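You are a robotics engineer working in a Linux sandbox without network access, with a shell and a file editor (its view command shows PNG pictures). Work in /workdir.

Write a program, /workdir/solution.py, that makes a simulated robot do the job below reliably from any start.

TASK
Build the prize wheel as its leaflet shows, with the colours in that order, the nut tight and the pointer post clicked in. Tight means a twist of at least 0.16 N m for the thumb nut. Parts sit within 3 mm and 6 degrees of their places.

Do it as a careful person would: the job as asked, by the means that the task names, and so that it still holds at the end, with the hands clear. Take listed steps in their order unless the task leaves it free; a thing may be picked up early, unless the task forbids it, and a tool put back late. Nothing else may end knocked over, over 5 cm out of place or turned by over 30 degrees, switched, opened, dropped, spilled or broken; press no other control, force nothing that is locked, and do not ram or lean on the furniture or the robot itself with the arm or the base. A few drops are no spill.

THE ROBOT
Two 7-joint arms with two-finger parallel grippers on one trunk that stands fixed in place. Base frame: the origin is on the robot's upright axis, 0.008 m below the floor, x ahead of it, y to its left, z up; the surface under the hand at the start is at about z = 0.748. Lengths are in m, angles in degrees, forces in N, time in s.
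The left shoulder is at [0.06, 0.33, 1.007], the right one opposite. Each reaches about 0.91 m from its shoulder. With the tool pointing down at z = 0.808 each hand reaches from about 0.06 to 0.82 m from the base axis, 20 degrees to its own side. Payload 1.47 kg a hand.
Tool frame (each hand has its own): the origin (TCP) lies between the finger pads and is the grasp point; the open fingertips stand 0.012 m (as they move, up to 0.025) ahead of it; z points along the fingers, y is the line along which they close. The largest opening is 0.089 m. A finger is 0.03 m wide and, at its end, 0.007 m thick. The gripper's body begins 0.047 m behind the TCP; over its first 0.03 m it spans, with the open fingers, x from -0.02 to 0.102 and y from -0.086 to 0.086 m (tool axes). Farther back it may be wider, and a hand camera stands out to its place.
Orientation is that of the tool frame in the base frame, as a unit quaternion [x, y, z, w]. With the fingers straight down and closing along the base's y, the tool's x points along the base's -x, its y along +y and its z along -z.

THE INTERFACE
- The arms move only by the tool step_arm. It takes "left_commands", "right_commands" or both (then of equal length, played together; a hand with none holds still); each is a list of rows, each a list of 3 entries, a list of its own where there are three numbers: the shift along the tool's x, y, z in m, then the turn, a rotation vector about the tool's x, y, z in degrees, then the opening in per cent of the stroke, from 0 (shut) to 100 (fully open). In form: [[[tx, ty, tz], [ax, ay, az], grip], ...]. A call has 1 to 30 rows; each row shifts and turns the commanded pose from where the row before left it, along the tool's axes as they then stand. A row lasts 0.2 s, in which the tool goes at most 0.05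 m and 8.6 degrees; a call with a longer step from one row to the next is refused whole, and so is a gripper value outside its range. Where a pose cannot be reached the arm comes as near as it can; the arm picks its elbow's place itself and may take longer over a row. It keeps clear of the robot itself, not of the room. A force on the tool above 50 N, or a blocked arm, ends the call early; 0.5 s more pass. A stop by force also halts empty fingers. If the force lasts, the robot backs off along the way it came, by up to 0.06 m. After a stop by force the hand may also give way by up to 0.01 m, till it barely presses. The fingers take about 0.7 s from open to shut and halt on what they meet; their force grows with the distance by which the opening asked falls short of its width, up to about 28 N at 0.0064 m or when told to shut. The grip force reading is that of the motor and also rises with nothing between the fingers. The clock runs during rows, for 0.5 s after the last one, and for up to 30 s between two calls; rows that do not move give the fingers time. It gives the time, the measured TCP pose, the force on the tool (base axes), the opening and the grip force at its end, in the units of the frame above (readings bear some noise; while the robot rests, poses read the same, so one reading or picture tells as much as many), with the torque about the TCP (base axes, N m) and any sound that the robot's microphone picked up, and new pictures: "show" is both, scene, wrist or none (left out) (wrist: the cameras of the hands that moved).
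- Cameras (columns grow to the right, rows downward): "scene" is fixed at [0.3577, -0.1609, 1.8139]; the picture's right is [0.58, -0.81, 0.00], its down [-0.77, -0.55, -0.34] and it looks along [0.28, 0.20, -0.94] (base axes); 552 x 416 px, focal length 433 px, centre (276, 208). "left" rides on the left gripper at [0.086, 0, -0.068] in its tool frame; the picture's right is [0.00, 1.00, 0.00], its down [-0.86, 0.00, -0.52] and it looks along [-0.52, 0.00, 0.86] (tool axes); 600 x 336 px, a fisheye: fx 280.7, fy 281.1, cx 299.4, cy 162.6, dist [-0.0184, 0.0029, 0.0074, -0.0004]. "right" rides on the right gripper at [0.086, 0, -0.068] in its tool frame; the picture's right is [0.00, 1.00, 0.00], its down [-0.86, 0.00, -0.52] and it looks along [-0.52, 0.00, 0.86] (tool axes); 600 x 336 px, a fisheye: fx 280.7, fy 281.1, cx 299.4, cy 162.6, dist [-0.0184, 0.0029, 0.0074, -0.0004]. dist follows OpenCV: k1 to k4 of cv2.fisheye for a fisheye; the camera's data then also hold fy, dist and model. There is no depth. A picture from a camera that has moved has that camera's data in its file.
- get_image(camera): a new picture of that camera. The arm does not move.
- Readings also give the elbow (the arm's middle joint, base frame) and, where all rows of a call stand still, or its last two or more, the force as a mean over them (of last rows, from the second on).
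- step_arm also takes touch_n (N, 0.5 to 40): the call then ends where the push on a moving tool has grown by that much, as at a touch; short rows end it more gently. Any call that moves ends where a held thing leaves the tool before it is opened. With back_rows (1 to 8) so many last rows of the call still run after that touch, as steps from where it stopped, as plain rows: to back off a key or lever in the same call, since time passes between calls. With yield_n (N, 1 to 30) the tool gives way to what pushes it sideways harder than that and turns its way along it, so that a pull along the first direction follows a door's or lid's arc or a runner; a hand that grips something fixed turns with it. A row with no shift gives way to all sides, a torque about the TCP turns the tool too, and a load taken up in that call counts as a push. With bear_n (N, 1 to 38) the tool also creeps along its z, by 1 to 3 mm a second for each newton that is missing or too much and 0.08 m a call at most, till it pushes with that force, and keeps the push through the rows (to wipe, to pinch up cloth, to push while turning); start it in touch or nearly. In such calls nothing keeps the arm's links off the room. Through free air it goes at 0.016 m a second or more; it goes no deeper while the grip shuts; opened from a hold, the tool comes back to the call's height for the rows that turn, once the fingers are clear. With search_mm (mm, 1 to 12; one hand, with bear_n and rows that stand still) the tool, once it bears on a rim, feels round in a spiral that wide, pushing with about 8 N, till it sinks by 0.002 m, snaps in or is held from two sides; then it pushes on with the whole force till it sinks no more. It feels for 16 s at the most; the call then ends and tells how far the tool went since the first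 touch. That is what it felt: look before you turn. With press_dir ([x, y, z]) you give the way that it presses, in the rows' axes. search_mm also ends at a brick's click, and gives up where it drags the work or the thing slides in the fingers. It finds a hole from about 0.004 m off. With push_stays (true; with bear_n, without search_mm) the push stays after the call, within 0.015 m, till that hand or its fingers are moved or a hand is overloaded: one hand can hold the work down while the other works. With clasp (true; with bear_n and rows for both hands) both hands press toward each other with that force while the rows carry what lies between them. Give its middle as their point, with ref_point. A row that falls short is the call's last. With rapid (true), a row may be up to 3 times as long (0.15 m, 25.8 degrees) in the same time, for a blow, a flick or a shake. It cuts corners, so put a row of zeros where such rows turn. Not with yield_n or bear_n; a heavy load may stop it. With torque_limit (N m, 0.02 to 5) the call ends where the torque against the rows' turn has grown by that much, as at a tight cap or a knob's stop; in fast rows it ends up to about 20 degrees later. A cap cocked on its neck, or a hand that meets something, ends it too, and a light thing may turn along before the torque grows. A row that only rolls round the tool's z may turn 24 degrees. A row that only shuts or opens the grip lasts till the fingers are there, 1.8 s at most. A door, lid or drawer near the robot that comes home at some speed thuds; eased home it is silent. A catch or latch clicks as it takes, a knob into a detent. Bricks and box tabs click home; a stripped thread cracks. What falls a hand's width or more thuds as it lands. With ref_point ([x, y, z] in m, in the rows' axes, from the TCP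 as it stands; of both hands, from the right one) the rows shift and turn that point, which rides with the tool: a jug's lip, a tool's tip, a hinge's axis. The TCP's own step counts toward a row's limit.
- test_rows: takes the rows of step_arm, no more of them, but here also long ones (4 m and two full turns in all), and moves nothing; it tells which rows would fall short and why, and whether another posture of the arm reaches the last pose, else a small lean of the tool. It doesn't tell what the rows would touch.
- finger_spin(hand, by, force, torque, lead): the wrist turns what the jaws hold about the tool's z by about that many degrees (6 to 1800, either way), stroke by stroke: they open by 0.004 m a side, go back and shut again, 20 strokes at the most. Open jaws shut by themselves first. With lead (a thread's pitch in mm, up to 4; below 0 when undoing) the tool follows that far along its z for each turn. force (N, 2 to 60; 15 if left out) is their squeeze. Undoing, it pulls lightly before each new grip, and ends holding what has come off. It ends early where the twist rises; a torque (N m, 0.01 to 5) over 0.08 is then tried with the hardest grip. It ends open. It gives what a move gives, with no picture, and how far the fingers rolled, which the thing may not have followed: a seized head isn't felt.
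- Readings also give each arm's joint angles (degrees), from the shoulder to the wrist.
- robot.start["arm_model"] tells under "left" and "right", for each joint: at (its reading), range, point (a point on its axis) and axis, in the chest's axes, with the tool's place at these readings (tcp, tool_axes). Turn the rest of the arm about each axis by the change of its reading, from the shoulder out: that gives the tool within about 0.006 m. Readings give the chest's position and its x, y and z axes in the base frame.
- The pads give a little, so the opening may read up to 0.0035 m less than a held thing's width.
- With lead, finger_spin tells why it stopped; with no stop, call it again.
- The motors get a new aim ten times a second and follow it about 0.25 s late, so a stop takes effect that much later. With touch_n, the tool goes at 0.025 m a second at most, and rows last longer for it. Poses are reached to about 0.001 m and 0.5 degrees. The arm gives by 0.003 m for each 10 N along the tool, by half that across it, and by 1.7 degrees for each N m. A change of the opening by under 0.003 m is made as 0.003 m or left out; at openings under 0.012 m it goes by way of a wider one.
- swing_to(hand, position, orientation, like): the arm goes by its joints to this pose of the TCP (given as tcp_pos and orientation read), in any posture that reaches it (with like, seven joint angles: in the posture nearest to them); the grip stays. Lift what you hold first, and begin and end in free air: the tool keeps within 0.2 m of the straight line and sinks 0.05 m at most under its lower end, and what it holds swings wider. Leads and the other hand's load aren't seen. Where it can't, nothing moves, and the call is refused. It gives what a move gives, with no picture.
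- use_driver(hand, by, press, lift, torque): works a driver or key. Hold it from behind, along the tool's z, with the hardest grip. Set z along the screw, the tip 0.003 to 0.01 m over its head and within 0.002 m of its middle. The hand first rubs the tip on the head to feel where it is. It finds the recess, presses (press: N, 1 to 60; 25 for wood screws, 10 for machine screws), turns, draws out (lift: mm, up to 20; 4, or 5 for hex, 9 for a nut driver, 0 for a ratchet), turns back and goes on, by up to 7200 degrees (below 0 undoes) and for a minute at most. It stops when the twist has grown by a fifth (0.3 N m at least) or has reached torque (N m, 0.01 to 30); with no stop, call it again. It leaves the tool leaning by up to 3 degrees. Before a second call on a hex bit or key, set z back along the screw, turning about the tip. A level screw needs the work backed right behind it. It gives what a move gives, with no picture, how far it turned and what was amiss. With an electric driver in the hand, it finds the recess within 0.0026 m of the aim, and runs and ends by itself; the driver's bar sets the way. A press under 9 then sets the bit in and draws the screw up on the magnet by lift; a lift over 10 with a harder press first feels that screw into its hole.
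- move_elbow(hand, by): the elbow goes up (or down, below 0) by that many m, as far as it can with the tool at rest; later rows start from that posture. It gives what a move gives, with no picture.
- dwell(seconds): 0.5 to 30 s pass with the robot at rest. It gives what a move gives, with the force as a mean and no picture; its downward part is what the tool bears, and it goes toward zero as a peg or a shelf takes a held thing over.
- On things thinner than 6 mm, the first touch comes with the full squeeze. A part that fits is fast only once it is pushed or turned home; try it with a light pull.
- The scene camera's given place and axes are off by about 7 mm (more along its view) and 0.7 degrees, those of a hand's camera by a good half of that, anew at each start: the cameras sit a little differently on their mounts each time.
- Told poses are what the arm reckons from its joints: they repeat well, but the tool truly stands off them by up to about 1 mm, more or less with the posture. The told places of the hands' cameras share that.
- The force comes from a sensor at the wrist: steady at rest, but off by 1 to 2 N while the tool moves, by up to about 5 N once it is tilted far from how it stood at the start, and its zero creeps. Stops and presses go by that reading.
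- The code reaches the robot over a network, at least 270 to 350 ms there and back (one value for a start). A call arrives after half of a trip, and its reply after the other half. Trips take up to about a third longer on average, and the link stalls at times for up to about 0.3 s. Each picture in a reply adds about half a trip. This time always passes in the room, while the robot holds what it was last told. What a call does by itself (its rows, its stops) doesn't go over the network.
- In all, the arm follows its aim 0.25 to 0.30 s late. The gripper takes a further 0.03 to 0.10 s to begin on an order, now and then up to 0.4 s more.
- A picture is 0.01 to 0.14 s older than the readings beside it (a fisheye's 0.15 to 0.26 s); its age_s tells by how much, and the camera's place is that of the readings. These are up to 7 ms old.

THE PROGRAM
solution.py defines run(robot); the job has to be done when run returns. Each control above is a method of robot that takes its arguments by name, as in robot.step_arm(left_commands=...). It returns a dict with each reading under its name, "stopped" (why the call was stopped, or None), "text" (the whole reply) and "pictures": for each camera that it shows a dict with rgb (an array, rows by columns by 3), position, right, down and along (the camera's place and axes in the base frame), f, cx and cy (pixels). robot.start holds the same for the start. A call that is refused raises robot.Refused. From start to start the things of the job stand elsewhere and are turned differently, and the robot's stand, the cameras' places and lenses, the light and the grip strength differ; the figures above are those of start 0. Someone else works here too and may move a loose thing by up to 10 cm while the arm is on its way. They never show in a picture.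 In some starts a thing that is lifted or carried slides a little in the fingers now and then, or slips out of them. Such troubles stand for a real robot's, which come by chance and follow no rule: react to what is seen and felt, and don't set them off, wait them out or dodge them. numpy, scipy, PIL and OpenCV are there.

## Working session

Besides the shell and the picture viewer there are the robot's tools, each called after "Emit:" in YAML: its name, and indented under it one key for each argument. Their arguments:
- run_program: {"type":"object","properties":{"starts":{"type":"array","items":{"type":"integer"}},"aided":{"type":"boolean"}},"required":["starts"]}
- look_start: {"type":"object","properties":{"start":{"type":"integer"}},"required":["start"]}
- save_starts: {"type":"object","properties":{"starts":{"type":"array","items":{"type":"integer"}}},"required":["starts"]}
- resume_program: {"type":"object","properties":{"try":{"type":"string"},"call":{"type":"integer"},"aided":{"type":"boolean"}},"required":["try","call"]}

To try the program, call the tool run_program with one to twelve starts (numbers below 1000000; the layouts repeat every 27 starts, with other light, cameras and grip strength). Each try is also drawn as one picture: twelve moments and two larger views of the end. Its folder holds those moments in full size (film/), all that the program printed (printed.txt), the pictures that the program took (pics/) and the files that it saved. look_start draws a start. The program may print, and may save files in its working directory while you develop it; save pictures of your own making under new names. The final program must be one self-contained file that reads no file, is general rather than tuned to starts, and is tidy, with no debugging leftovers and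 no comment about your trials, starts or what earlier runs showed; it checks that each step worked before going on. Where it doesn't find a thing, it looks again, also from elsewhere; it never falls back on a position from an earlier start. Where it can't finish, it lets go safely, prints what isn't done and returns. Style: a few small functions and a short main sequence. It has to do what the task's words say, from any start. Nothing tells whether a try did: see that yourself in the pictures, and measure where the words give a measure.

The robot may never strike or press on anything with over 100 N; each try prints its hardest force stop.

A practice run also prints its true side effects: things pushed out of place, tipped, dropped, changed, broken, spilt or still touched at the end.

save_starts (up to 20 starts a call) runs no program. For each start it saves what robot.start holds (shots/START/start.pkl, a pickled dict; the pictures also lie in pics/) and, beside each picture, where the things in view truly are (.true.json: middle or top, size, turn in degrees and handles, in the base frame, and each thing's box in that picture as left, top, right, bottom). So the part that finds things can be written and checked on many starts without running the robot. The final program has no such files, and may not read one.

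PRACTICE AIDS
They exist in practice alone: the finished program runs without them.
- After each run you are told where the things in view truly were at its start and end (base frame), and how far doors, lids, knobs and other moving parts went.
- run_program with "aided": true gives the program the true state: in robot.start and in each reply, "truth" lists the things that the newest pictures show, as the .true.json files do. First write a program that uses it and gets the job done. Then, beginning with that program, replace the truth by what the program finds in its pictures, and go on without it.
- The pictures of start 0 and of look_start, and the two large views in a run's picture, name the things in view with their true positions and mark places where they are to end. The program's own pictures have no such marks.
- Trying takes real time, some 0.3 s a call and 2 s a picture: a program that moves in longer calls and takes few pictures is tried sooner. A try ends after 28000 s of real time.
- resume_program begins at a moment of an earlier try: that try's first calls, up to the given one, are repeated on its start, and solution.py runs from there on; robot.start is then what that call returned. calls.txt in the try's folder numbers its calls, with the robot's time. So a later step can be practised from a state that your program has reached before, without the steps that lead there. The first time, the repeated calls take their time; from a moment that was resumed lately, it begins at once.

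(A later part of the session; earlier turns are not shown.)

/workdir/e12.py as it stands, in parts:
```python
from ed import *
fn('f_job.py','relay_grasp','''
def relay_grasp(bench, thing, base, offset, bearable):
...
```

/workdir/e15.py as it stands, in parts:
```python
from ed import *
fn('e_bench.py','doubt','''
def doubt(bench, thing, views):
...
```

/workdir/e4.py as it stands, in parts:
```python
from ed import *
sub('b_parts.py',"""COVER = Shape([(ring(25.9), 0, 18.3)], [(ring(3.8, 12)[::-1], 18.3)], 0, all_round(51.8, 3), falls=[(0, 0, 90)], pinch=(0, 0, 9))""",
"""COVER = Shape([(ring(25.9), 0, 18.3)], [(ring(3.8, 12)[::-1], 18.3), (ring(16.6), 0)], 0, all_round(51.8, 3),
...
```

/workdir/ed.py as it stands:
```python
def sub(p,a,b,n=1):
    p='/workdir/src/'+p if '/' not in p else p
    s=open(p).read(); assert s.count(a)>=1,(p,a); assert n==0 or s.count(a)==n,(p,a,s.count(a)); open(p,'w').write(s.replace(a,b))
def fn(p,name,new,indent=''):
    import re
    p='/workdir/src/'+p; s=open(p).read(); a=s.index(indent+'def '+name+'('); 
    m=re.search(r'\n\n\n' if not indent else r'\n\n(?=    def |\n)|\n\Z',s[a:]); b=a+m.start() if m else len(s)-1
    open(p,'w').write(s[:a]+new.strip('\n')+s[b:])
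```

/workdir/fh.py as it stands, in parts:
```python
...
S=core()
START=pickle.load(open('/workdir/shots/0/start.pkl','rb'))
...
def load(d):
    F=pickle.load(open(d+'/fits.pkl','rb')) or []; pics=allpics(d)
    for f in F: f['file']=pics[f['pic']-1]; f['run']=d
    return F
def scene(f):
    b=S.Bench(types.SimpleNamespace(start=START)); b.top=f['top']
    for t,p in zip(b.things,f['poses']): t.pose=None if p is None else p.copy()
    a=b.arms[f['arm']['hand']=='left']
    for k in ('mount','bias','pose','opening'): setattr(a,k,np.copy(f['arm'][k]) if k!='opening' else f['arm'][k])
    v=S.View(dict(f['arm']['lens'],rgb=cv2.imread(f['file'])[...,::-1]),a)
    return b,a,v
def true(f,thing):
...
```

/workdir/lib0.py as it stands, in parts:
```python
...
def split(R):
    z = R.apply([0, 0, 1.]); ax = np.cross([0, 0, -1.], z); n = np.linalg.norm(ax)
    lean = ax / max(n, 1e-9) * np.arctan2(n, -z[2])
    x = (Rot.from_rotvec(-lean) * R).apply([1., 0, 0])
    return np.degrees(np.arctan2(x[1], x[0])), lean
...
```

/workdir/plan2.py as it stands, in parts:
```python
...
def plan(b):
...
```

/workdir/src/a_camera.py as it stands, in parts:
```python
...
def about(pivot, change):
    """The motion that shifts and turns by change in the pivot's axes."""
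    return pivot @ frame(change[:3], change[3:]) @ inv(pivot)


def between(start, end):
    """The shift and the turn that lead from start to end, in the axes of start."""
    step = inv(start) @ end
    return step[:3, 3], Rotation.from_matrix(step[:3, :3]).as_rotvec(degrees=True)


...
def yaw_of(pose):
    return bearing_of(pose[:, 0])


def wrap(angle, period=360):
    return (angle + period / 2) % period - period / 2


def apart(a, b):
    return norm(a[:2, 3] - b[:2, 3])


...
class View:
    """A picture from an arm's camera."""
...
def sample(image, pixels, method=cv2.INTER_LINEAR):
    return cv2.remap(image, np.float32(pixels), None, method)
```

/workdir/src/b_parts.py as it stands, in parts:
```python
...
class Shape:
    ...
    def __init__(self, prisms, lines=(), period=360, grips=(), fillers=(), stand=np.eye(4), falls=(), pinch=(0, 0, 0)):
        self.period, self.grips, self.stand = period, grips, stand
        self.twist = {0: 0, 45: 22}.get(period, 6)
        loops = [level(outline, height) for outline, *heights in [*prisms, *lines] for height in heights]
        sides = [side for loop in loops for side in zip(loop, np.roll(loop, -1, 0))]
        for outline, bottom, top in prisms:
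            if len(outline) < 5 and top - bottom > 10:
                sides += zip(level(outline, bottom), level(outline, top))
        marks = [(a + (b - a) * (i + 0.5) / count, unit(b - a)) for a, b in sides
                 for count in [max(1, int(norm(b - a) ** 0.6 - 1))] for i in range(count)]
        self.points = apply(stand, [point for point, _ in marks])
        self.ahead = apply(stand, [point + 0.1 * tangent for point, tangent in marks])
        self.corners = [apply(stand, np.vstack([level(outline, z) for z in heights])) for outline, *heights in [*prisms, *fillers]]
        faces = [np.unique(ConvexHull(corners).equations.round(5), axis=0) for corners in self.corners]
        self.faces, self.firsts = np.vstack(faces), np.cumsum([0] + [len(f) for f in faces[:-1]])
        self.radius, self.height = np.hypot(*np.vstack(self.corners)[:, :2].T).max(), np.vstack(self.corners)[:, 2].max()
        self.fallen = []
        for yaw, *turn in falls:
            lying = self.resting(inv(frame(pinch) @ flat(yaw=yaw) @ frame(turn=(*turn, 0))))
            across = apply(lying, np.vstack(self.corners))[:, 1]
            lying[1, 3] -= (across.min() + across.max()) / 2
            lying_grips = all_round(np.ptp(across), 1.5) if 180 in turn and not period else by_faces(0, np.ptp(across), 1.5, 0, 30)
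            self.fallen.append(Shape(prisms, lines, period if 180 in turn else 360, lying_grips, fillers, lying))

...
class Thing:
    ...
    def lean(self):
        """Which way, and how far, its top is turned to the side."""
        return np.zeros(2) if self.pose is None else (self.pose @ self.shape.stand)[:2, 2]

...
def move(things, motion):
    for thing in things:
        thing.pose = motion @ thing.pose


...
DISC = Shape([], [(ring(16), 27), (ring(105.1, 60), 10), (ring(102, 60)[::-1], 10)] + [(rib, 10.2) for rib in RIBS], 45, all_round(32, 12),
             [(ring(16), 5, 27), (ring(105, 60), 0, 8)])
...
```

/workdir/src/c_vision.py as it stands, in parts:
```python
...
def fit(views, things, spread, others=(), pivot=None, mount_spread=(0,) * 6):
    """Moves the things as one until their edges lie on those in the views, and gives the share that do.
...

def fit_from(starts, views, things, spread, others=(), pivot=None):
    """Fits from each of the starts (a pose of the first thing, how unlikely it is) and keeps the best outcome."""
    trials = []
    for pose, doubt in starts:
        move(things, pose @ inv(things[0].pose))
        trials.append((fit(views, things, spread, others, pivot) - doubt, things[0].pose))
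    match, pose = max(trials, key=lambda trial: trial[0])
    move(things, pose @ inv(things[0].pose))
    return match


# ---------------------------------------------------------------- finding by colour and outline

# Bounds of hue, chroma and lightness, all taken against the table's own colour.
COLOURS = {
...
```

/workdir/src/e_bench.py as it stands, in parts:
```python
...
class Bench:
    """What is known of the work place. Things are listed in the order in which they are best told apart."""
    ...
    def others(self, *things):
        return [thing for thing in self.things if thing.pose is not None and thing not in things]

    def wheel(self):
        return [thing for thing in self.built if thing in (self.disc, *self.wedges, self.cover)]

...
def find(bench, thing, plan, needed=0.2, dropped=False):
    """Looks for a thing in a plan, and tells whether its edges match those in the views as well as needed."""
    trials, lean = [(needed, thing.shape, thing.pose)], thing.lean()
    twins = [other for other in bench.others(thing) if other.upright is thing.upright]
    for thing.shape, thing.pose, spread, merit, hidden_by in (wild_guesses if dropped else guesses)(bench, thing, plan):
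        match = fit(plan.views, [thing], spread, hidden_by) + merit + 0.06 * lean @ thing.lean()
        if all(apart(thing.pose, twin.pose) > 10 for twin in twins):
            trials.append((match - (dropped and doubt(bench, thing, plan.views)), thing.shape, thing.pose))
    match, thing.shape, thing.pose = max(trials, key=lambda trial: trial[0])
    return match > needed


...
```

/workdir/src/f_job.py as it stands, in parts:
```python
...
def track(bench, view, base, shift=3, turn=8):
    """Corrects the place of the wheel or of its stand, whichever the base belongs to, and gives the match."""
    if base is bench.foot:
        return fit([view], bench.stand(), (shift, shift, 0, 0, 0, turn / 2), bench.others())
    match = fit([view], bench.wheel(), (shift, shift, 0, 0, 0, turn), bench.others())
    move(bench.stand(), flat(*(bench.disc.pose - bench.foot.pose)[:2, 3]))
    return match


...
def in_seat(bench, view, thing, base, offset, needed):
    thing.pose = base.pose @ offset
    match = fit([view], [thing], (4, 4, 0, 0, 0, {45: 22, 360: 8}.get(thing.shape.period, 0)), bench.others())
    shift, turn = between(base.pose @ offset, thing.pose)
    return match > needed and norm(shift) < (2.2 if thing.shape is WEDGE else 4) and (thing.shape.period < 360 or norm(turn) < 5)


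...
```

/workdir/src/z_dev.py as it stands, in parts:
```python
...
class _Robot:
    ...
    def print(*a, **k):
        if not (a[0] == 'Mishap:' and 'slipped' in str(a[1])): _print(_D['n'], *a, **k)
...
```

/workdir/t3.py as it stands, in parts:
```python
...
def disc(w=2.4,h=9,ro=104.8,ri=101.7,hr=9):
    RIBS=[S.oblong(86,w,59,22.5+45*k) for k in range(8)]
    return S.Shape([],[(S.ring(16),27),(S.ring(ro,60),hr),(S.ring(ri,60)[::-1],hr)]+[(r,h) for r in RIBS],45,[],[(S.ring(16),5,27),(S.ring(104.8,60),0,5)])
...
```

```bash
cd /workdir && cat src/z_dev.py && cat mk.sh
```

```text
# ================= development only =================
import pickle, time, traceback, os
np.set_printoptions(suppress=True, precision=1, linewidth=220)
_D = dict(n=0, t=0, truth=[], log=None, bench=None, img={}, depth=0)
def LOG(*a):
    if _D['log'] is None: _D['log'] = open('log.txt', 'w')
    __import__('builtins').print(*a, file=_D['log'], flush=True)
class _Robot:
    def __init__(s, r): s.r = r; s.start = r.start; s.Refused = r.Refused
    def __getattr__(s, name):
        def call(**kw):
            _D['n'] += 1
            hand = kw.get('hand') or ('left' if 'left_commands' in kw else 'right')
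            opts = {k: v for k, v in kw.items() if k not in ('hand', 'left_commands', 'right_commands', 'position', 'orientation', 'like', 'press_dir')}
            try: r = getattr(s.r, name)(**kw)
            except s.Refused as e:
                LOG('   #', _D['n'], name, hand, 'REFUSED', e, kw); raise
            _D['pics'] = _D.get('pics', 0) + len(r.get('pictures') or ())
            if r.get('truth'): _D['truth'] = r['truth']
            if 'time_s' not in r: return r
            ex = [l[:150] for l in r['text'].split('\n') if l and not l.startswith(('left_', 'right_', 'chest', 'time_s', 'picture', 'truth')) and 'joints allow' not in l]
            LOG('   #', _D['n'], r['time_s'], name[:5], hand[0], len(kw.get(hand + '_commands', [])) or '', opts or '', np.array(r[hand + '_tcp_pos']) * 1000, 'F', r[hand + '_ft_force'], 'Tz', r[hand + '_wrist_torque'][2], 'w', round(r[hand + '_grip_width'] * 1000, 1),
                np.int32(r[hand + '_joint angles']) if name == 'swing_to' else '', ex or '')
            if any('heard' in l and 'snap' not in l for l in ex): print('#', _D['n'], [l for l in ex if 'heard' in l])
            return r
        return call
def _true(thing):
    best = None
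    for t in _D['truth']:
        n = t['name']
        if not all(w in n for w in thing.name.split()) or (thing.name == 'pointer' and 'post' in n): continue
        c = np.array(t['centre']) * 1000; p = flat(c[0], c[1], t['foot_top_z'][0] * 1000, t['yaw'] + 90)
        p = p @ (flat(-30.3) if 'foot' in n else flat(28.8) if 'wedge' in n else flat(yaw=180) @ flat(-20.3) if n == 'red pointer' else flat())
        if best is None or apart(p, thing.pose) < best[0]: best = apart(p, thing.pose), p, t
    if best is None: return ''
    return f"err {(thing.pose - best[1])[:3, 3]} {wrap(yaw_of(thing.pose) - yaw_of(best[1]), thing.shape.period or .01):.1f} tilt {best[2]['tilt']}"
_view_init = View.__init__
def _vi(self, picture, arm):
    _view_init(self, picture, arm); self.state = dict(mount=arm.mount.copy(), bias=arm.bias.copy(), pose=arm.pose, opening=arm.opening, hand=arm.hand, lens={k: v for k, v in picture.items() if k != 'rgb'})
View.__init__ = _vi
_fit = fit
def fit(views, things, spread, others=(), pivot=None, **kw):
    if len(views) == 1 and _D['bench']:
        b = _D['bench']; _D.setdefault('fits', []).append(dict(n=_D['n'], pic=_D['pics'], arm=views[0].state, things=[b.things.index(t) for t in things], poses=[t.pose for t in b.things],
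                                                               spread=spread, others=[b.things.index(t) for t in others], pivot=pivot, truth=_D['truth'], top=b.top))
    p0 = things[0].pose; pv = p0 if pivot is None else pivot
    q = _fit(views, things, spread, others, pivot, **kw)
    if 'quiet' in _D:
        _D['quiet'].append((round(float(q), 2), [things[0].upright, *things[0].upright.fallen].index(things[0].shape), round(p0[2, 3] - _D['bench'].top))); return q
    LOG('  fit', things[0].name, len(things), round(q, 2), *between(pv, things[0].pose @ inv(p0) @ pv), 'at', things[0].pose[:3, 3], round(yaw_of(things[0].pose), 1), _true(things[0]) if len(views) == 1 else '', views[0].mount.round(2).tolist() if kw else '')
    if len(views) == 1:
        v = views[0]; key = _D['n']
        if key not in _D['img']:
            img = ((v.lens['rgb'][..., ::-1] / 255.) ** .75 * 255).astype(np.uint8); img[v.clear == 0] = img[v.clear == 0] * (1, .7, .7)
            _D['img'] = {key: cv2.resize(img, None, fx=2, fy=2, interpolation=cv2.INTER_CUBIC)}; col = (255, 0, 255)
        else: col = (255, 255, 0)
        img = _D['img'][key]
        for u in (v.project(visible_edges(v, things, others)[0]) + .5) * 2 - .5: cv2.circle(img, (int(round(u[0])), int(round(u[1]))), 1, col, -1)
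        cv2.imwrite(f'fit_{key:03d}.jpg', img[::-1, ::-1][:, 200:1000])
    return q
_find = find
def find(b, thing, plan, *a, **kw):
    views = plan.views
    if not kw.get('dropped'): return _find(b, thing, plan, *a)
    _D.setdefault('fits', []).append(dict(seek=1, n=_D['n'], pic=_D['pics'], arm=views[-1].state, views=[v.state for v in views], things=[b.things.index(thing)], poses=[t.pose for t in b.things],
        truth=_D['truth'], top=b.top, axes=b.axes, hw=b.half_width, tones=[a.table_tone for a in b.arms], built=[b.things.index(t) for t in b.built]))
    _D['quiet'] = []; r = _find(b, thing, plan, *a, **kw); q = _D.pop('quiet')
    LOG('  FIND', thing.name, r, 'shape', [thing.upright, *thing.upright.fallen].index(thing.shape), *([] if thing.pose is None else [thing.pose[:3, 3] - (0, 0, b.top), round(yaw_of(thing.pose)), 'lean', round(np.degrees(np.arccos(min(thing.pose[2, 2], 1)))), _true(thing)]), sorted(q)[::-1][:4])
    ims = []
    for v in views[-2:] if thing.pose is not None else []:
        img = cv2.resize(((v.lens['rgb'][..., ::-1] / 255.) ** .75 * 255).astype(np.uint8), None, fx=2, fy=2, interpolation=cv2.INTER_CUBIC)
        for u in (v.project(visible_edges(v, [thing], b.others())[0]) + .5) * 2 - .5: cv2.circle(img, (int(round(u[0])), int(round(u[1]))), 1, (255, 0, 255), -1)
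        ims.append(cv2.getRectSubPix(img, (300, 300), tuple(map(float, np.clip(2 * v.project(thing.pose[:3, 3]), 150, (1050, 520)))))[::-1, ::-1])
    if ims: cv2.imwrite(f"seek_{_D['n']:03d}.jpg", np.hstack(ims))
    return r
_best_place = Plan.best_place
def _bp(self, shape, colour, *a):
    r = _best_place(self, shape, colour, *a); 'quiet' in _D or LOG('  place', colour, round(shape.radius), round(float(r[0]), 2), r[1][:3, 3], round(yaw_of(r[1]))); return r
Plan.best_place = _bp
def _wrap(name):
    f = globals()[name]
    def g(*a, **k):
        what = ' '.join(x.name if isinstance(x, Thing) else x.hand for x in a if isinstance(x, (Thing, Arm)))
        t = time.process_time(); LOG('>', name, what)
        if isinstance(a[0], Bench): _D['bench'] = a[0]
        if name == 'assemble': _save(a[0])
        try: r = f(*a, **k)
        except Trouble as e:
            if not getattr(e, 'said', 0): e.said = 1; LOG('! TROUBLE', name, what, e); _DROP or print('#', _D['n'], end=' ')
            raise
        if name == 'read_leaflet': _D['colours'] = r
        if isinstance(r, Grasp): LOG('<', name, what, round(r.cost, 1), r.arm and (r.arm.hand, round(bearing_of(r.tool[:, 1]) + 90), round(bearing_of((-r.tool[2, 2], r.tool[2, 0])))), 'cpu', round(time.process_time() - t, 1))
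        elif isinstance(r, (bool, np.bool_, float, str)) or name == 'read_leaflet': LOG('<', name, what, r)
        return r
    globals()[name] = g
def _save(b):
    pickle.dump(dict(colours=_D.get('colours'), top=b.top, axes=b.axes, hw=b.half_width, clutter=np.int16(b.clutter.data[b.beyond(level(b.clutter.data, 0)) < 160]), poses=[t.pose for t in b.things], built=[b.things.index(t) for t in b.built],
                     arms=[(a.mount, a.bias, a.table_tone) for a in b.arms]), open(f"state_{_D['n']:03d}.pkl", 'wb'))
for _n in 'survey feel_table calibrate read_leaflet assemble fetch best_grasp locate seek take_hold set_down bring slide_on lay_in screw_on click_in check_seat let_go review true_up lead_by_peg turn_wheel lift relay_grasp drag_clear'.split(): _wrap(_n)
_DROP = {}
if _DROP:
    _print = print
    def print(*a, **k):
        if not (a[0] == 'Mishap:' and 'slipped' in str(a[1])): _print(_D['n'], *a, **k)
    _rng = np.random.default_rng(int(time.time() * 1000) % 2 ** 31); _swing = Arm.swing; _left = {}
    def _dropswing(self, pose):
        t = self.load; far = apart(self.aim, pose)
        if t and _left.setdefault(t, _DROP.get(t.name.split()[-1], 0)) > 0 and (_rng.random() < .35 or apart(pose, _D['bench'].foot.pose) < (135 if t.name[:2] == 'po' else 100)):
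            if _DROP.get('high'): pose = raised(pose, _DROP['high']); self.line(raised(self.aim, _DROP['high']))
            if _DROP.get('flip') and t.upright in (WEDGE, POINTER, NUT):
                pose = raised(self.aim, _D['bench'].top + 62 - t.pose[2, 3]); self.line(pose); a = _rng.uniform(-50, 50) + self.azimuth(pose[:3, 3])
                pose = about(flat(*pose[:3, 3], a), (0, 0, 0, 0, -_rng.uniform(40, 55) + bearing_of((-pose[2, 2], pose[2, 0])), 0)) @ pose; self.line(pose)
            _left[t] -= 1; shift, turn = between(self.aim, pose); n = int(max(norm(shift) / 24, norm(turn) / 7, 2)) + 1; k = int(_rng.integers(0, n)); w = self.opening
            ps = [self.aim @ frame(shift * s, turn * s) for s in np.linspace(0, 1, n + 1)]; ps += [ps[-1]] * 2
            rows = [[(a / 1000).tolist(), b.tolist(), (w + 12) / .888 if i >= k else 0] for i, (a, b) in enumerate(between(p, q) for p, q in zip(ps, ps[1:]))]
            self.load = None; self.call(self.robot.step_arm, pose, **{self.hand + '_commands': rows}); t.pose = pose @ self.hold
            self.jaws(FULL_OPENING); self.line(stand_off(self.aim, 50)); v = self.view(); cv2.imwrite(f"drop_{_D['n']:03d}.jpg", v.lens['rgb'][..., ::-1])
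            LOG('DROP', t.name, k, n, 'h', round(t.pose[2, 3] - _D['bench'].top), _true(t)); self.line(pose); self.load = t; self.jaws(0)
        _swing(self, pose)
    Arm.swing = _dropswing
    if _DROP.get('refuse'):
        _sd = set_down; _sw2 = Arm.swing
        def set_down(b, arm, goal):
            _left.setdefault('zone', goal @ inv(arm.hold)); _sd(b, arm, goal)
        def _refswing(self, pose):
            if self.load and 'zone' in _left and apart(pose, _left['zone']) < 50 and pose[2, 2] > -.9:
                LOG('FAKE REFUSAL', pose[:3, 3]); raise Blocked('fake refusal')
            _sw2(self, pose)
        Arm.swing = _refswing
    if _DROP.get('skip'):
        _asm = assemble; _seek = seek
        def seek(b, t):
            _left[t.name] = _left.get(t.name, 0) + 1
            if _left[t.name] > 7: raise KeyError(t.name)
            _seek(b, t)
        def assemble(b, t, *a, **k):
            _left[t.name] = 0
            try: _asm(b, t, *a, **k)
            except (Trouble, KeyError) as e: print('SKIP', t.name); LOG('SKIP', t.name); let_go(b)
_RESUME = None
if _RESUME:
    _S = pickle.loads(_RESUME); _todo = _S['built'][1:]; _assemble = assemble
    def survey(b, *_):
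        b.top, b.axes, b.half_width = _S['top'], _S['axes'], _S['hw']; b.clutter = KDTree(_S['clutter']) if 'clutter' in _S else None
        for t, p in zip(b.things, _S['poses']): t.pose = p
        for a, v in zip(b.arms, _S['arms']): a.mount, a.bias, a.table_tone = v
        _D['n'] = _S['n']
    def read_leaflet(b): return _S.get('colours') or ['red', 'yellow', 'blue', 'green'] * 2
    def assemble(b, *a, **k):
        if _todo: b.built.append(b.things[_todo.pop(0)])
        elif _DROP.get('jump'): _DROP['jump'] -= 1
        else:
            if _DROP.pop('seek', 0): _D['bench'] = b; let_go(b); review(b); seek(b, a[0])
            _assemble(b, *a, **k)
_run = run
def run(robot):
    try: _run(_Robot(robot))
    except Exception: LOG(traceback.format_exc()); print(traceback.format_exc()[-700:])
    pickle.dump(_D.get('fits'), open('fits.pkl', 'wb'))
    print('calls', _D['n'], 'cpu', round(time.process_time()))
#!/bin/bash
# mk.sh [final | runs/X/state_N.pkl]
cd /workdir; cat src/[a-y]_*.py > solution.py; [ "$1" = final ] || cat src/z_dev.py >> solution.py
python - "$1" <<'P'
import sys,ast,pickle,re
s=open('/workdir/solution.py').read(); a=sys.argv[1]
if a.endswith('.pkl'):
    d=pickle.load(open(a,'rb')); d['n']=int(re.search(r'state_(\d+)',a)[1]); s=s.replace('_RESUME = None','_RESUME = %r'%pickle.dumps(d)); open('/workdir/solution.py','w').write(s)
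import os
if os.environ.get('DROP'): s=s.replace('_DROP = {}','_DROP = dict(%s)'%os.environ['DROP']); open('/workdir/solution.py','w').write(s)
ast.parse(s); print(s.count('\n'),'lines')
P
```

Emit:
save_starts:
  starts: [474675]

```text
shots/474675: start.pkl, pics/000_scene.true.json, pics/000_right.true.json, pics/000_left.true.json
```

```bash
cd /workdir && cat > t_disc.py <<'E'
import json,glob,pickle,types,sys
from fh import *
from scipy.spatial.transform import Rotation as R
flat=S.flat
def truths(n):
    T={}
    for f in glob.glob(f'shots/{n}/pics/*.true.json'):
        j=json.load(open(f))
        for t in (j if isinstance(j,list) else j.get('things',j)): T[t['name']]=t
    return T
def mkview(d,k,b,opening=88.8):
    f=glob.glob(f'{d}/pics/{k:03d}_*.png')[0]; j=json.load(open(f[:-3]+'json')); a=b.arms['left' in f.split('/')[-1]]
    C=np.eye(4); C[:3,:3]=np.transpose([j[x] for x in ('right','down','along')]); C[:3,3]=np.array(j['position'])*1000
    st=pickle.load(open(f"shots/{d.split('start')[1]}/start.pkl",'rb')); p=st['pictures'][a.hand]
    C0=np.eye(4); C0[:3,:3]=np.transpose([p[x] for x in ('right','down','along')]); C0[:3,3]=np.array(p['position'])*1000
    T0=np.eye(4); T0[:3,:3]=R.from_quat(st[a.hand+'_orientation']).as_matrix(); T0[:3,3]=np.array(st[a.hand+'_tcp_pos'])*1000
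    a.pose=C@inv(C0)@T0; a.opening=opening
    return S.View(dict(j,rgb=cv2.imread(f)[...,::-1]),a)
def pose_of(t,n):
    c=np.array(t['centre'])*1000; p=flat(c[0],c[1],t['foot_top_z'][0]*1000,t['yaw']+90)
    return p@(flat(-30.3) if 'foot' in n else flat(28.8) if 'wedge' in n else flat())
if __name__=='__main__':
    d='runs/068_start474675'; T=truths(474675); print({k:(v['centre'],v['yaw']) for k,v in T.items()})
    b=S.Bench(types.SimpleNamespace(start=START))
    for t in (b.foot,b.disc):
        n=[k for k in T if t.name in k][0]; t.pose=pose_of(T[n],n)
    b.top=b.foot.pose[2,3]
    vs=[mkview(d,k,b) for k in (20,23,25,40,43,45,48,51)]
    print(S.fit(vs,[b.foot],(10,10,0,0,0,5),mount_spread=(6,6,15,1,1,1)),b.arms[0].mount)
    tr=b.disc.pose.copy()
    for k in (134,136,138):
        v=mkview(d,k,b,82); out=[]
        for y in range(-21,22,3):
            b.disc.pose=tr@flat(yaw=y); q=S.fit([v],[b.disc],(6,6,0,0,0,22),b.others()); out.append(f'{y}:{S.wrap(S.yaw_of(b.disc.pose)-S.yaw_of(tr),45):.0f}({q:.2f})')
        print(k,*out)
E
python t_disc.py
```

```text
{'spindle foot': ([0.615, -0.085, 0.773], -91.0), 'thrust bearing': ([0.734, 0.164, 0.743], 124.0), 'ribbed disc': ([0.522, -0.313, 0.751], 105.0), 'red prize wedge': ([0.602, 0.054, 0.75], -90.0), 'yellow prize wedge': ([0.485, 0.375, 0.75], 27.0), 'blue prize wedge': ([0.641, 0.189, 0.75], -104.0), 'green prize wedge': ([0.517, 0.146, 0.75], 89.0), 'hub cover': ([0.361, 0.053, 0.747], -17.0), 'red pointer': ([0.706, -0.342, 0.746], 167.0), 'thumb nut': ([0.86, 0.269, 0.746], 25.0), 'pointer post': ([0.718, -0.196, 0.776], -91.0), 'red plug': ([0.427, 0.508, 0.744], 179.0)}
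0.6949296938090179 [ 3.73  3.26 -1.93 -0.32 -0.02 -0.28]
134 -21:-21(0.53) -18:-20(0.53) -15:0(0.75) -12:0(0.75) -9:0(0.75) -6:0(0.75) -3:0(0.75) 0:0(0.75) 3:0(0.75) 6:0(0.75) 9:0(0.75) 12:0(0.75) 15:0(0.75) 18:18(0.53) 21:18(0.53)
136 -21:-21(0.54) -18:-18(0.54) -15:0(0.75) -12:0(0.75) -9:0(0.75) -6:0(0.75) -3:0(0.75) 0:0(0.75) 3:0(0.75) 6:0(0.75) 9:0(0.75) 12:0(0.75) 15:0(0.75) 18:21(0.54) 21:20(0.54)
138 -21:22(0.53) -18:-19(0.53) -15:0(0.76) -12:0(0.76) -9:0(0.76) -6:0(0.76) -3:0(0.76) 0:0(0.76) 3:0(0.76) 6:0(0.76) 9:0(0.76) 12:0(0.76) 15:0(0.76) 18:18(0.54) 21:20(0.54)
```

```bash
cd /workdir && ls -d runs/06[0-7]_*/fits.pkl | wc -l && cat > t_cap.py <<'E'
from fh import *
import collections,time,random
flat=S.flat
groups=collections.defaultdict(list)
for p in sorted(glob.glob('runs/06[0-7]_*/fits.pkl')):
    try: F=load(p[:-9])
    except Exception as e: continue
    seen=set()
    for f in F:
        if f.get('seek') or f['things'][0]!=1: continue
        key=(tuple(f['spread']),min(len(f['things']),2)+ (len(f['things'])>5))
        if (f['pic'],key) in seen: continue
        seen.add((f['pic'],key)); groups[key].append(f)
random.seed(0)
for key,fs in groups.items():
    print(key,len(fs)); ok=collections.Counter(); n=0; qs=[]; qw=[]; t=time.time()
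    for f in random.sample(fs,min(8,len(fs))):
        b,a,v=scene(f); things=[b.things[i] for i in f['things']]; others=[b.things[i] for i in f['others']]
        if key[0][0]==15: S.move(things,S.about(things[0].pose,(0,0,0,0,0,135)))
        q=S.fit_from([(things[0].pose@flat(yaw=y),0) for y in (0,-15,15)],[v],things,f['spread'],others,f['pivot']); ref=things[0].pose; n+=1; qs.append(q)
        for y in (4,8,12,16,19,22):
            for s in (-1,1):
                q=S.fit_from([(ref@flat(yaw=s*y),0)],[v],things,f['spread'],others,f['pivot']); good=abs(S.wrap(S.yaw_of(things[0].pose)-S.yaw_of(ref),45 if len(things)==1 else 360))<1.5
                ok[y]+=good
                if not good: qw.append(q)
    print('  ',{y:f'{c}/{2*n}' for y,c in ok.items()},'q',np.round(qs,2),'wrong q',np.percentile(qw or [0],[10,50,90]),'s/fit',round((time.time()-t)/n/15,2),flush=True)
E
timeout 560 python t_cap.py
```

```text
27
((6, 6, 0, 0, 0, 22), 1) 28
   {4: '16/16', 8: '16/16', 12: '16/16', 16: '13/16', 19: '3/16', 22: '0/16'} q [0.81 0.81 0.77 0.81 0.8  0.75 0.73 0.67] wrong q [0.52 0.55 0.58] s/fit 0.09
((4, 2, 4, 0, 4, 8), 1) 24
   {4: '16/16', 8: '16/16', 12: '1/16', 16: '0/16', 19: '0/16', 22: '0/16'} q [0.69 0.71 0.73 0.73 0.72 0.72 0.7  0.67] wrong q [0.44 0.46 0.48] s/fit 0.05
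((4, 4, 0, 0, 0, 22), 1) 25
   {4: '16/16', 8: '16/16', 12: '16/16', 16: '4/16', 19: '4/16', 22: '4/16'} q [0.81 0.68 0.7  0.8  0.77 0.75 0.25 0.26] wrong q [0.45 0.52 0.58] s/fit 0.09
((3, 3, 0, 0, 0, 8), 1) 146
   {4: '15/16', 8: '15/16', 12: '13/16', 16: '2/16', 19: '0/16', 22: '0/16'} q [0.61 0.61 0.26 0.27 0.27 0.26 0.27 0.25] wrong q [0.2  0.22 0.48] s/fit 0.06
((3, 3, 0, 0, 0, 8), 2) 200
   {4: '16/16', 8: '16/16', 12: '15/16', 16: '8/16', 19: '2/16', 22: '0/16'} q [0.72 0.8  0.74 0.79 0.48 0.71 0.57 0.71] wrong q [0.26 0.47 0.54] s/fit 0.06
((3, 3, 0, 0, 0, 8), 3) 415
   {4: '16/16', 8: '16/16', 12: '16/16', 16: '13/16', 19: '1/16', 22: '0/16'} q [0.78 0.84 0.66 0.68 0.69 0.8  0.69 0.84] wrong q [0.32 0.39 0.48] s/fit 0.09
((15, 15, 0, 0, 0, 22), 3) 171
   {4: '16/16', 8: '16/16', 12: '16/16', 16: '16/16', 19: '16/16', 22: '16/16'} q [0.84 0.83 0.83 0.85 0.65 0.78 0.71 0.82] wrong q [0. 0. 0.] s/fit 0.13
((15, 15, 0, 0, 0, 22), 2) 2
   {4: '4/4', 8: '4/4', 12: '4/4', 16: '4/4', 19: '2/4', 22: '0/4'} q [0.78 0.81] wrong q [0.52 0.55 0.55] s/fit 0.1
((4, 4, 0, 0, 0, 0), 1) 2
   {4: '0/4', 8: '0/4', 12: '0/4', 16: '0/4', 19: '0/4', 22: '0/4'} q [0.76 0.81] wrong q [0.53 0.55 0.57] s/fit 0.06
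((15, 15, 0, 0, 0, 22), 1) 86
   {4: '14/16', 8: '15/16', 12: '15/16', 16: '16/16', 19: '11/16', 22: '13/16'} q [0.26 0.27 0.26 0.27 0.27 0.27 0.27 0.27] wrong q [0.22 0.26 0.26] s/fit 0.07
```

```bash
cd /workdir && python - <<'E'
from ed import *
fn('c_vision.py','fit_from','''def fit_from(starts, views, things, spread, others=(), pivot=None):
    """Fits from each of the starts (a pose of the first thing, how unlikely it is) and keeps the best outcome.

    The disc is also tried turned either way, as its ribs only guide a fit that begins close to them.
    """
    trials = []
    for pose, doubt in starts:
        for turn in (0, -15, 15) if things[0].shape is DISC else [0]:
            move(things, pose @ flat(yaw=turn) @ inv(things[0].pose))
            trials.append((fit(views, things, spread, others, pivot) - doubt - abs(turn) / 500, things[0].pose))
    match, pose = max(trials, key=lambda trial: trial[0])
    move(things, pose @ inv(things[0].pose))
    return match
''')
sub('b_parts.py',"{0: 0, 45: 22}.get(period, 6)","{0: 0, 45: 10}.get(period, 6)")
sub('e_bench.py',"match = fit(plan.views, [thing], spread, hidden_by) + merit + 0.06 * lean @ thing.lean()","match = fit_from([(thing.pose, -merit)], plan.views, [thing], spread, hidden_by) + 0.06 * lean @ thing.lean()")
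sub('f_job.py',"match = fit([view], bench.wheel(), (shift, shift, 0, 0, 0, turn), bench.others())","match = fit_from([(bench.disc.pose, 0)], [view], bench.wheel(), (shift, shift, 0, 0, 0, turn), bench.others())")
sub('f_job.py',"""    thing.pose = base.pose @ offset
    match = fit([view], [thing], (4, 4, 0, 0, 0, {45: 22, 360: 8}.get(thing.shape.period, 0)), bench.others())
    shift, turn = between(base.pose @ offset, thing.pose)
""","""    seat = base.pose @ offset
    match = fit_from([(seat, 0)], [view], [thing], (4, 4, 0, 0, 0, {45: 10, 360: 8}.get(thing.shape.period, 0)), bench.others())
    shift, turn = between(seat, thing.pose)
""")
E
diff -r src src_bak10
cat > t_cap2.py <<'E'
from fh import *
import collections,time,random
flat=S.flat
groups=collections.defaultdict(list)
for p in sorted(glob.glob('runs/06[0-7]_*/fits.pkl')):
    try: F=load(p[:-9])
    except Exception as e: continue
    seen=set()
    for f in F:
        if f.get('seek') or f['things'][0]!=1: continue
        key=(tuple(f['spread']),min(len(f['things']),2)+ (len(f['things'])>5))
        if (f['pic'],key) in seen: continue
        seen.add((f['pic'],key)); groups[key].append(f)
random.seed(0)
for key,fs in groups.items():
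    if key[0][5]==0 or key[0][0]==15: continue
    print(key,len(fs)); ok=collections.Counter(); n=0; qs=[]; qw=[]; t=time.time(); diff=[]
    for i,f in enumerate(random.sample(fs,min(70,len(fs)))):
        b,a,v=scene(f); things=[b.things[i] for i in f['things']]; others=[b.things[i] for i in f['others']]
        sp=(*f['spread'][:5],min(f['spread'][5],10)); p0=things[0].pose
        q0=S.fit([v],things,f['spread'],others,f['pivot']); old=things[0].pose
        q=S.fit_from([(p0,0)],[v],things,sp,others,f['pivot']); ref=things[0].pose
        dy=S.wrap(S.yaw_of(ref)-S.yaw_of(old),45)
        if abs(dy)>1 or S.apart(ref,old)>.5: diff.append((f['file'][5:],round(q0,2),round(q,2),round(dy,1),round(S.apart(ref,old),1)))
        if i>=8 or q<.35: continue
        n+=1
        for y in (4,7.5,12,16,19,22.5):
            for s in (-1,1):
                q=S.fit_from([(ref@flat(yaw=s*y),0)],[v],things,sp,others,f['pivot']); good=abs(S.wrap(S.yaw_of(things[0].pose)-S.yaw_of(ref),45 if len(things)==1 else 360))<1.5
                ok[y]+=good
    print('  ',{y:f'{c}/{2*n}' for y,c in ok.items()},'changed',len(diff),*[' '.join(map(str,d)) for d in diff[:8]],sep='\n    ',flush=True)
E
timeout 570 python t_cap2.py
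```

```text
diff -r src/b_parts.py src_bak10/b_parts.py
29c29
<         self.twist = {0: 0, 45: 10}.get(period, 6)
---
>         self.twist = {0: 0, 45: 22}.get(period, 6)
diff -r src/c_vision.py src_bak10/c_vision.py
81,84c81
<     """Fits from each of the starts (a pose of the first thing, how unlikely it is) and keeps the best outcome.
< 
<     The disc is also tried turned either way, as its ribs only guide a fit that begins close to them.
<     """
---
>     """Fits from each of the starts (a pose of the first thing, how unlikely it is) and keeps the best outcome."""
87,89c84,85
<         for turn in (0, -15, 15) if things[0].shape is DISC else [0]:
<             move(things, pose @ flat(yaw=turn) @ inv(things[0].pose))
<             trials.append((fit(views, things, spread, others, pivot) - doubt - abs(turn) / 500, things[0].pose))
---
>         move(things, pose @ inv(things[0].pose))
>         trials.append((fit(views, things, spread, others, pivot) - doubt, things[0].pose))
diff -r src/e_bench.py src_bak10/e_bench.py
291c291
<         match = fit_from([(thing.pose, -merit)], plan.views, [thing], spread, hidden_by) + 0.06 * lean @ thing.lean()
---
>         match = fit(plan.views, [thing], spread, hidden_by) + merit + 0.06 * lean @ thing.lean()
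diff -r src/f_job.py src_bak10/f_job.py
237c237
<     match = fit_from([(bench.disc.pose, 0)], [view], bench.wheel(), (shift, shift, 0, 0, 0, turn), bench.others())
---
>     match = fit([view], bench.wheel(), (shift, shift, 0, 0, 0, turn), bench.others())
275,277c275,277
<     seat = base.pose @ offset
<     match = fit_from([(seat, 0)], [view], [thing], (4, 4, 0, 0, 0, {45: 10, 360: 8}.get(thing.shape.period, 0)), bench.others())
<     shift, turn = between(seat, thing.pose)
---
>     thing.pose = base.pose @ offset
>     match = fit([view], [thing], (4, 4, 0, 0, 0, {45: 22, 360: 8}.get(thing.shape.period, 0)), bench.others())
>     shift, turn = between(base.pose @ offset, thing.pose)
((6, 6, 0, 0, 0, 22), 1) 28
  
    {4: '16/16', 7.5: '16/16', 12: '16/16', 16: '16/16', 19: '16/16', 22.5: '16/16'}
    changed
    1
    060_start353626/pics/135_right.png 0.56 0.79 -17.5 0.1
((4, 2, 4, 0, 4, 8), 1) 24
  
    {4: '16/16', 7.5: '16/16', 12: '16/16', 16: '16/16', 19: '16/16', 22.5: '16/16'}
    changed
    0
((4, 4, 0, 0, 0, 22), 1) 25
  
    {4: '12/12', 7.5: '12/12', 12: '12/12', 16: '12/12', 19: '12/12', 22.5: '12/12'}
    changed
    0
((3, 3, 0, 0, 0, 8), 1) 146
  
    {4: '2/2', 7.5: '2/2', 12: '2/2', 16: '2/2', 19: '2/2', 22.5: '2/2'}
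    changed
    0
((3, 3, 0, 0, 0, 8), 2) 200
  
    {4: '16/16', 7.5: '16/16', 12: '16/16', 16: '16/16', 19: '16/16', 22.5: '16/16'}
    changed
    0
((3, 3, 0, 0, 0, 8), 3) 415
  
    {4: '16/16', 7.5: '16/16', 12: '16/16', 16: '16/16', 19: '16/16', 22.5: '16/16'}
    changed
    0
```

```bash
cd /workdir && grep -c "fit disc 1 0.2[0-9]" runs/06[0-7]_*/log.txt | grep -v ":0" ; for d in $(grep -c "fit disc 1 0.2[0-9]" runs/06[0-7]_*/log.txt | grep -v ":0" | cut -d: -f1); do dirname $d; head -20 $(dirname $d)/printed.txt | cut -c1-140; grep "^_DROP" $(dirname $d)/solution.py; done
```

```text
runs/061_start438993/log.txt:1
runs/061_start637114/log.txt:1
runs/061_start826621/log.txt:1
runs/061_start94448/log.txt:1
runs/063_start2723/log.txt:1
runs/067_start5402/log.txt:1
runs/067_start5406/log.txt:1
runs/067_start5419/log.txt:1
runs/067_start5424/log.txt:789
runs/061_start438993
calls 404 cpu 83
_DROP = {}
runs/061_start637114
# 211 Mishap: the yellow wedge slipped out
calls 430 cpu 96
_DROP = {}
runs/061_start826621
# 106 Mishap: the fingers missed the disc
calls 412 cpu 88
_DROP = {}
runs/061_start94448
calls 449 cpu 90
_DROP = {}
runs/063_start2723
661 calls 661 cpu 162
_DROP = dict(bearing=1,cover=1,nut=1,post=1,pointer=1,flip=1,skip=1)
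runs/067_start5402
86 Mishap: the fingers missed the bearing
635 calls 635 cpu 131
_DROP = dict(bearing=1,cover=1,nut=1,post=1,pointer=1,skip=1)
runs/067_start5406
477 Mishap: the cover could not be taken
480 SKIP cover
581 Mishap: the hand met something above the nut
603 Mishap: the hand met something above the nut
638 Mishap: the hand met something above the nut
659 Mishap: the hand met something above the nut
692 Mishap: the hand met something above the nut
697 SKIP nut
734 Mishap: the hand met something above the post
806 Mishap: the hand met something above the post
826 Mishap: the hand met something above the post
902 Mishap: the left arm refused: it found no way there; nothing moved
916 SKIP post
990 Mishap: the pointer does not go on
1020 Mishap: the pointer does not go on
1027 Mishap: the pointer does not go on
1057 Mishap: the pointer does not go on
1064 Mishap: the pointer does not go on
1094 Mishap: the pointer does not go on
1094 SKIP pointer
_DROP = dict(bearing=1,cover=1,nut=1,post=1,pointer=1,skip=1)
runs/067_start5419
390 # 390 ['heard: thud']
485 Mishap: the nut is nowhere to be seen
653 Mishap: the nut is nowhere to be seen
748 Mishap: the fingers missed the nut
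840 Mishap: the nut is nowhere to be seen
924 Mishap: the nut is nowhere to be seen
1010 SKIP nut
1059 Mishap: the hand met something above the post
1080 Mishap: the hand met something above the post
1237 Mishap: the hand met something above the pointer
1360 Mishap: the hand met something above the pointer
1382 Mishap: the hand met something above the pointer
1462 Mishap: the hand met something above the pointer
1486 SKIP pointer
1494 calls 1494 cpu 1034
_DROP = dict(bearing=1,cover=1,nut=1,post=1,pointer=1,skip=1)
runs/067_start5424
130 Mishap: the fingers missed the bearing
170 Mishap: the fingers missed the bearing
210 Mishap: the fingers missed the bearing
250 Mishap: the fingers missed the bearing
260 Mishap: the bearing is out of reach
300 Mishap: the hand met something above the bearing
300 SKIP bearing
325 Mishap: the disc is not in its seat
380 Mishap: the wheel is not where it was
382 Mishap: the wheel is not where it was
383 Mishap: the wheel is not where it was
384 Mishap: the wheel is not where it was
385 Mishap: the wheel is not where it was
386 Mishap: the wheel is not where it was
387 Mishap: the wheel is not where it was
387 SKIP red wedge
407 Mishap: the wheel is not where it was
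409 Mishap: the wheel is not where it was
411 Mishap: the wheel is not where it was
412 Mishap: the wheel is not where it was
_DROP = dict(bearing=1,cover=1,nut=1,post=1,pointer=1,skip=1)
```

```bash
cd /workdir && ./mk.sh final && python lint.py && cp solution.py final_v3.py && cp -r src src_bak11
```

```text
1434 lines
unused set()
long []
```

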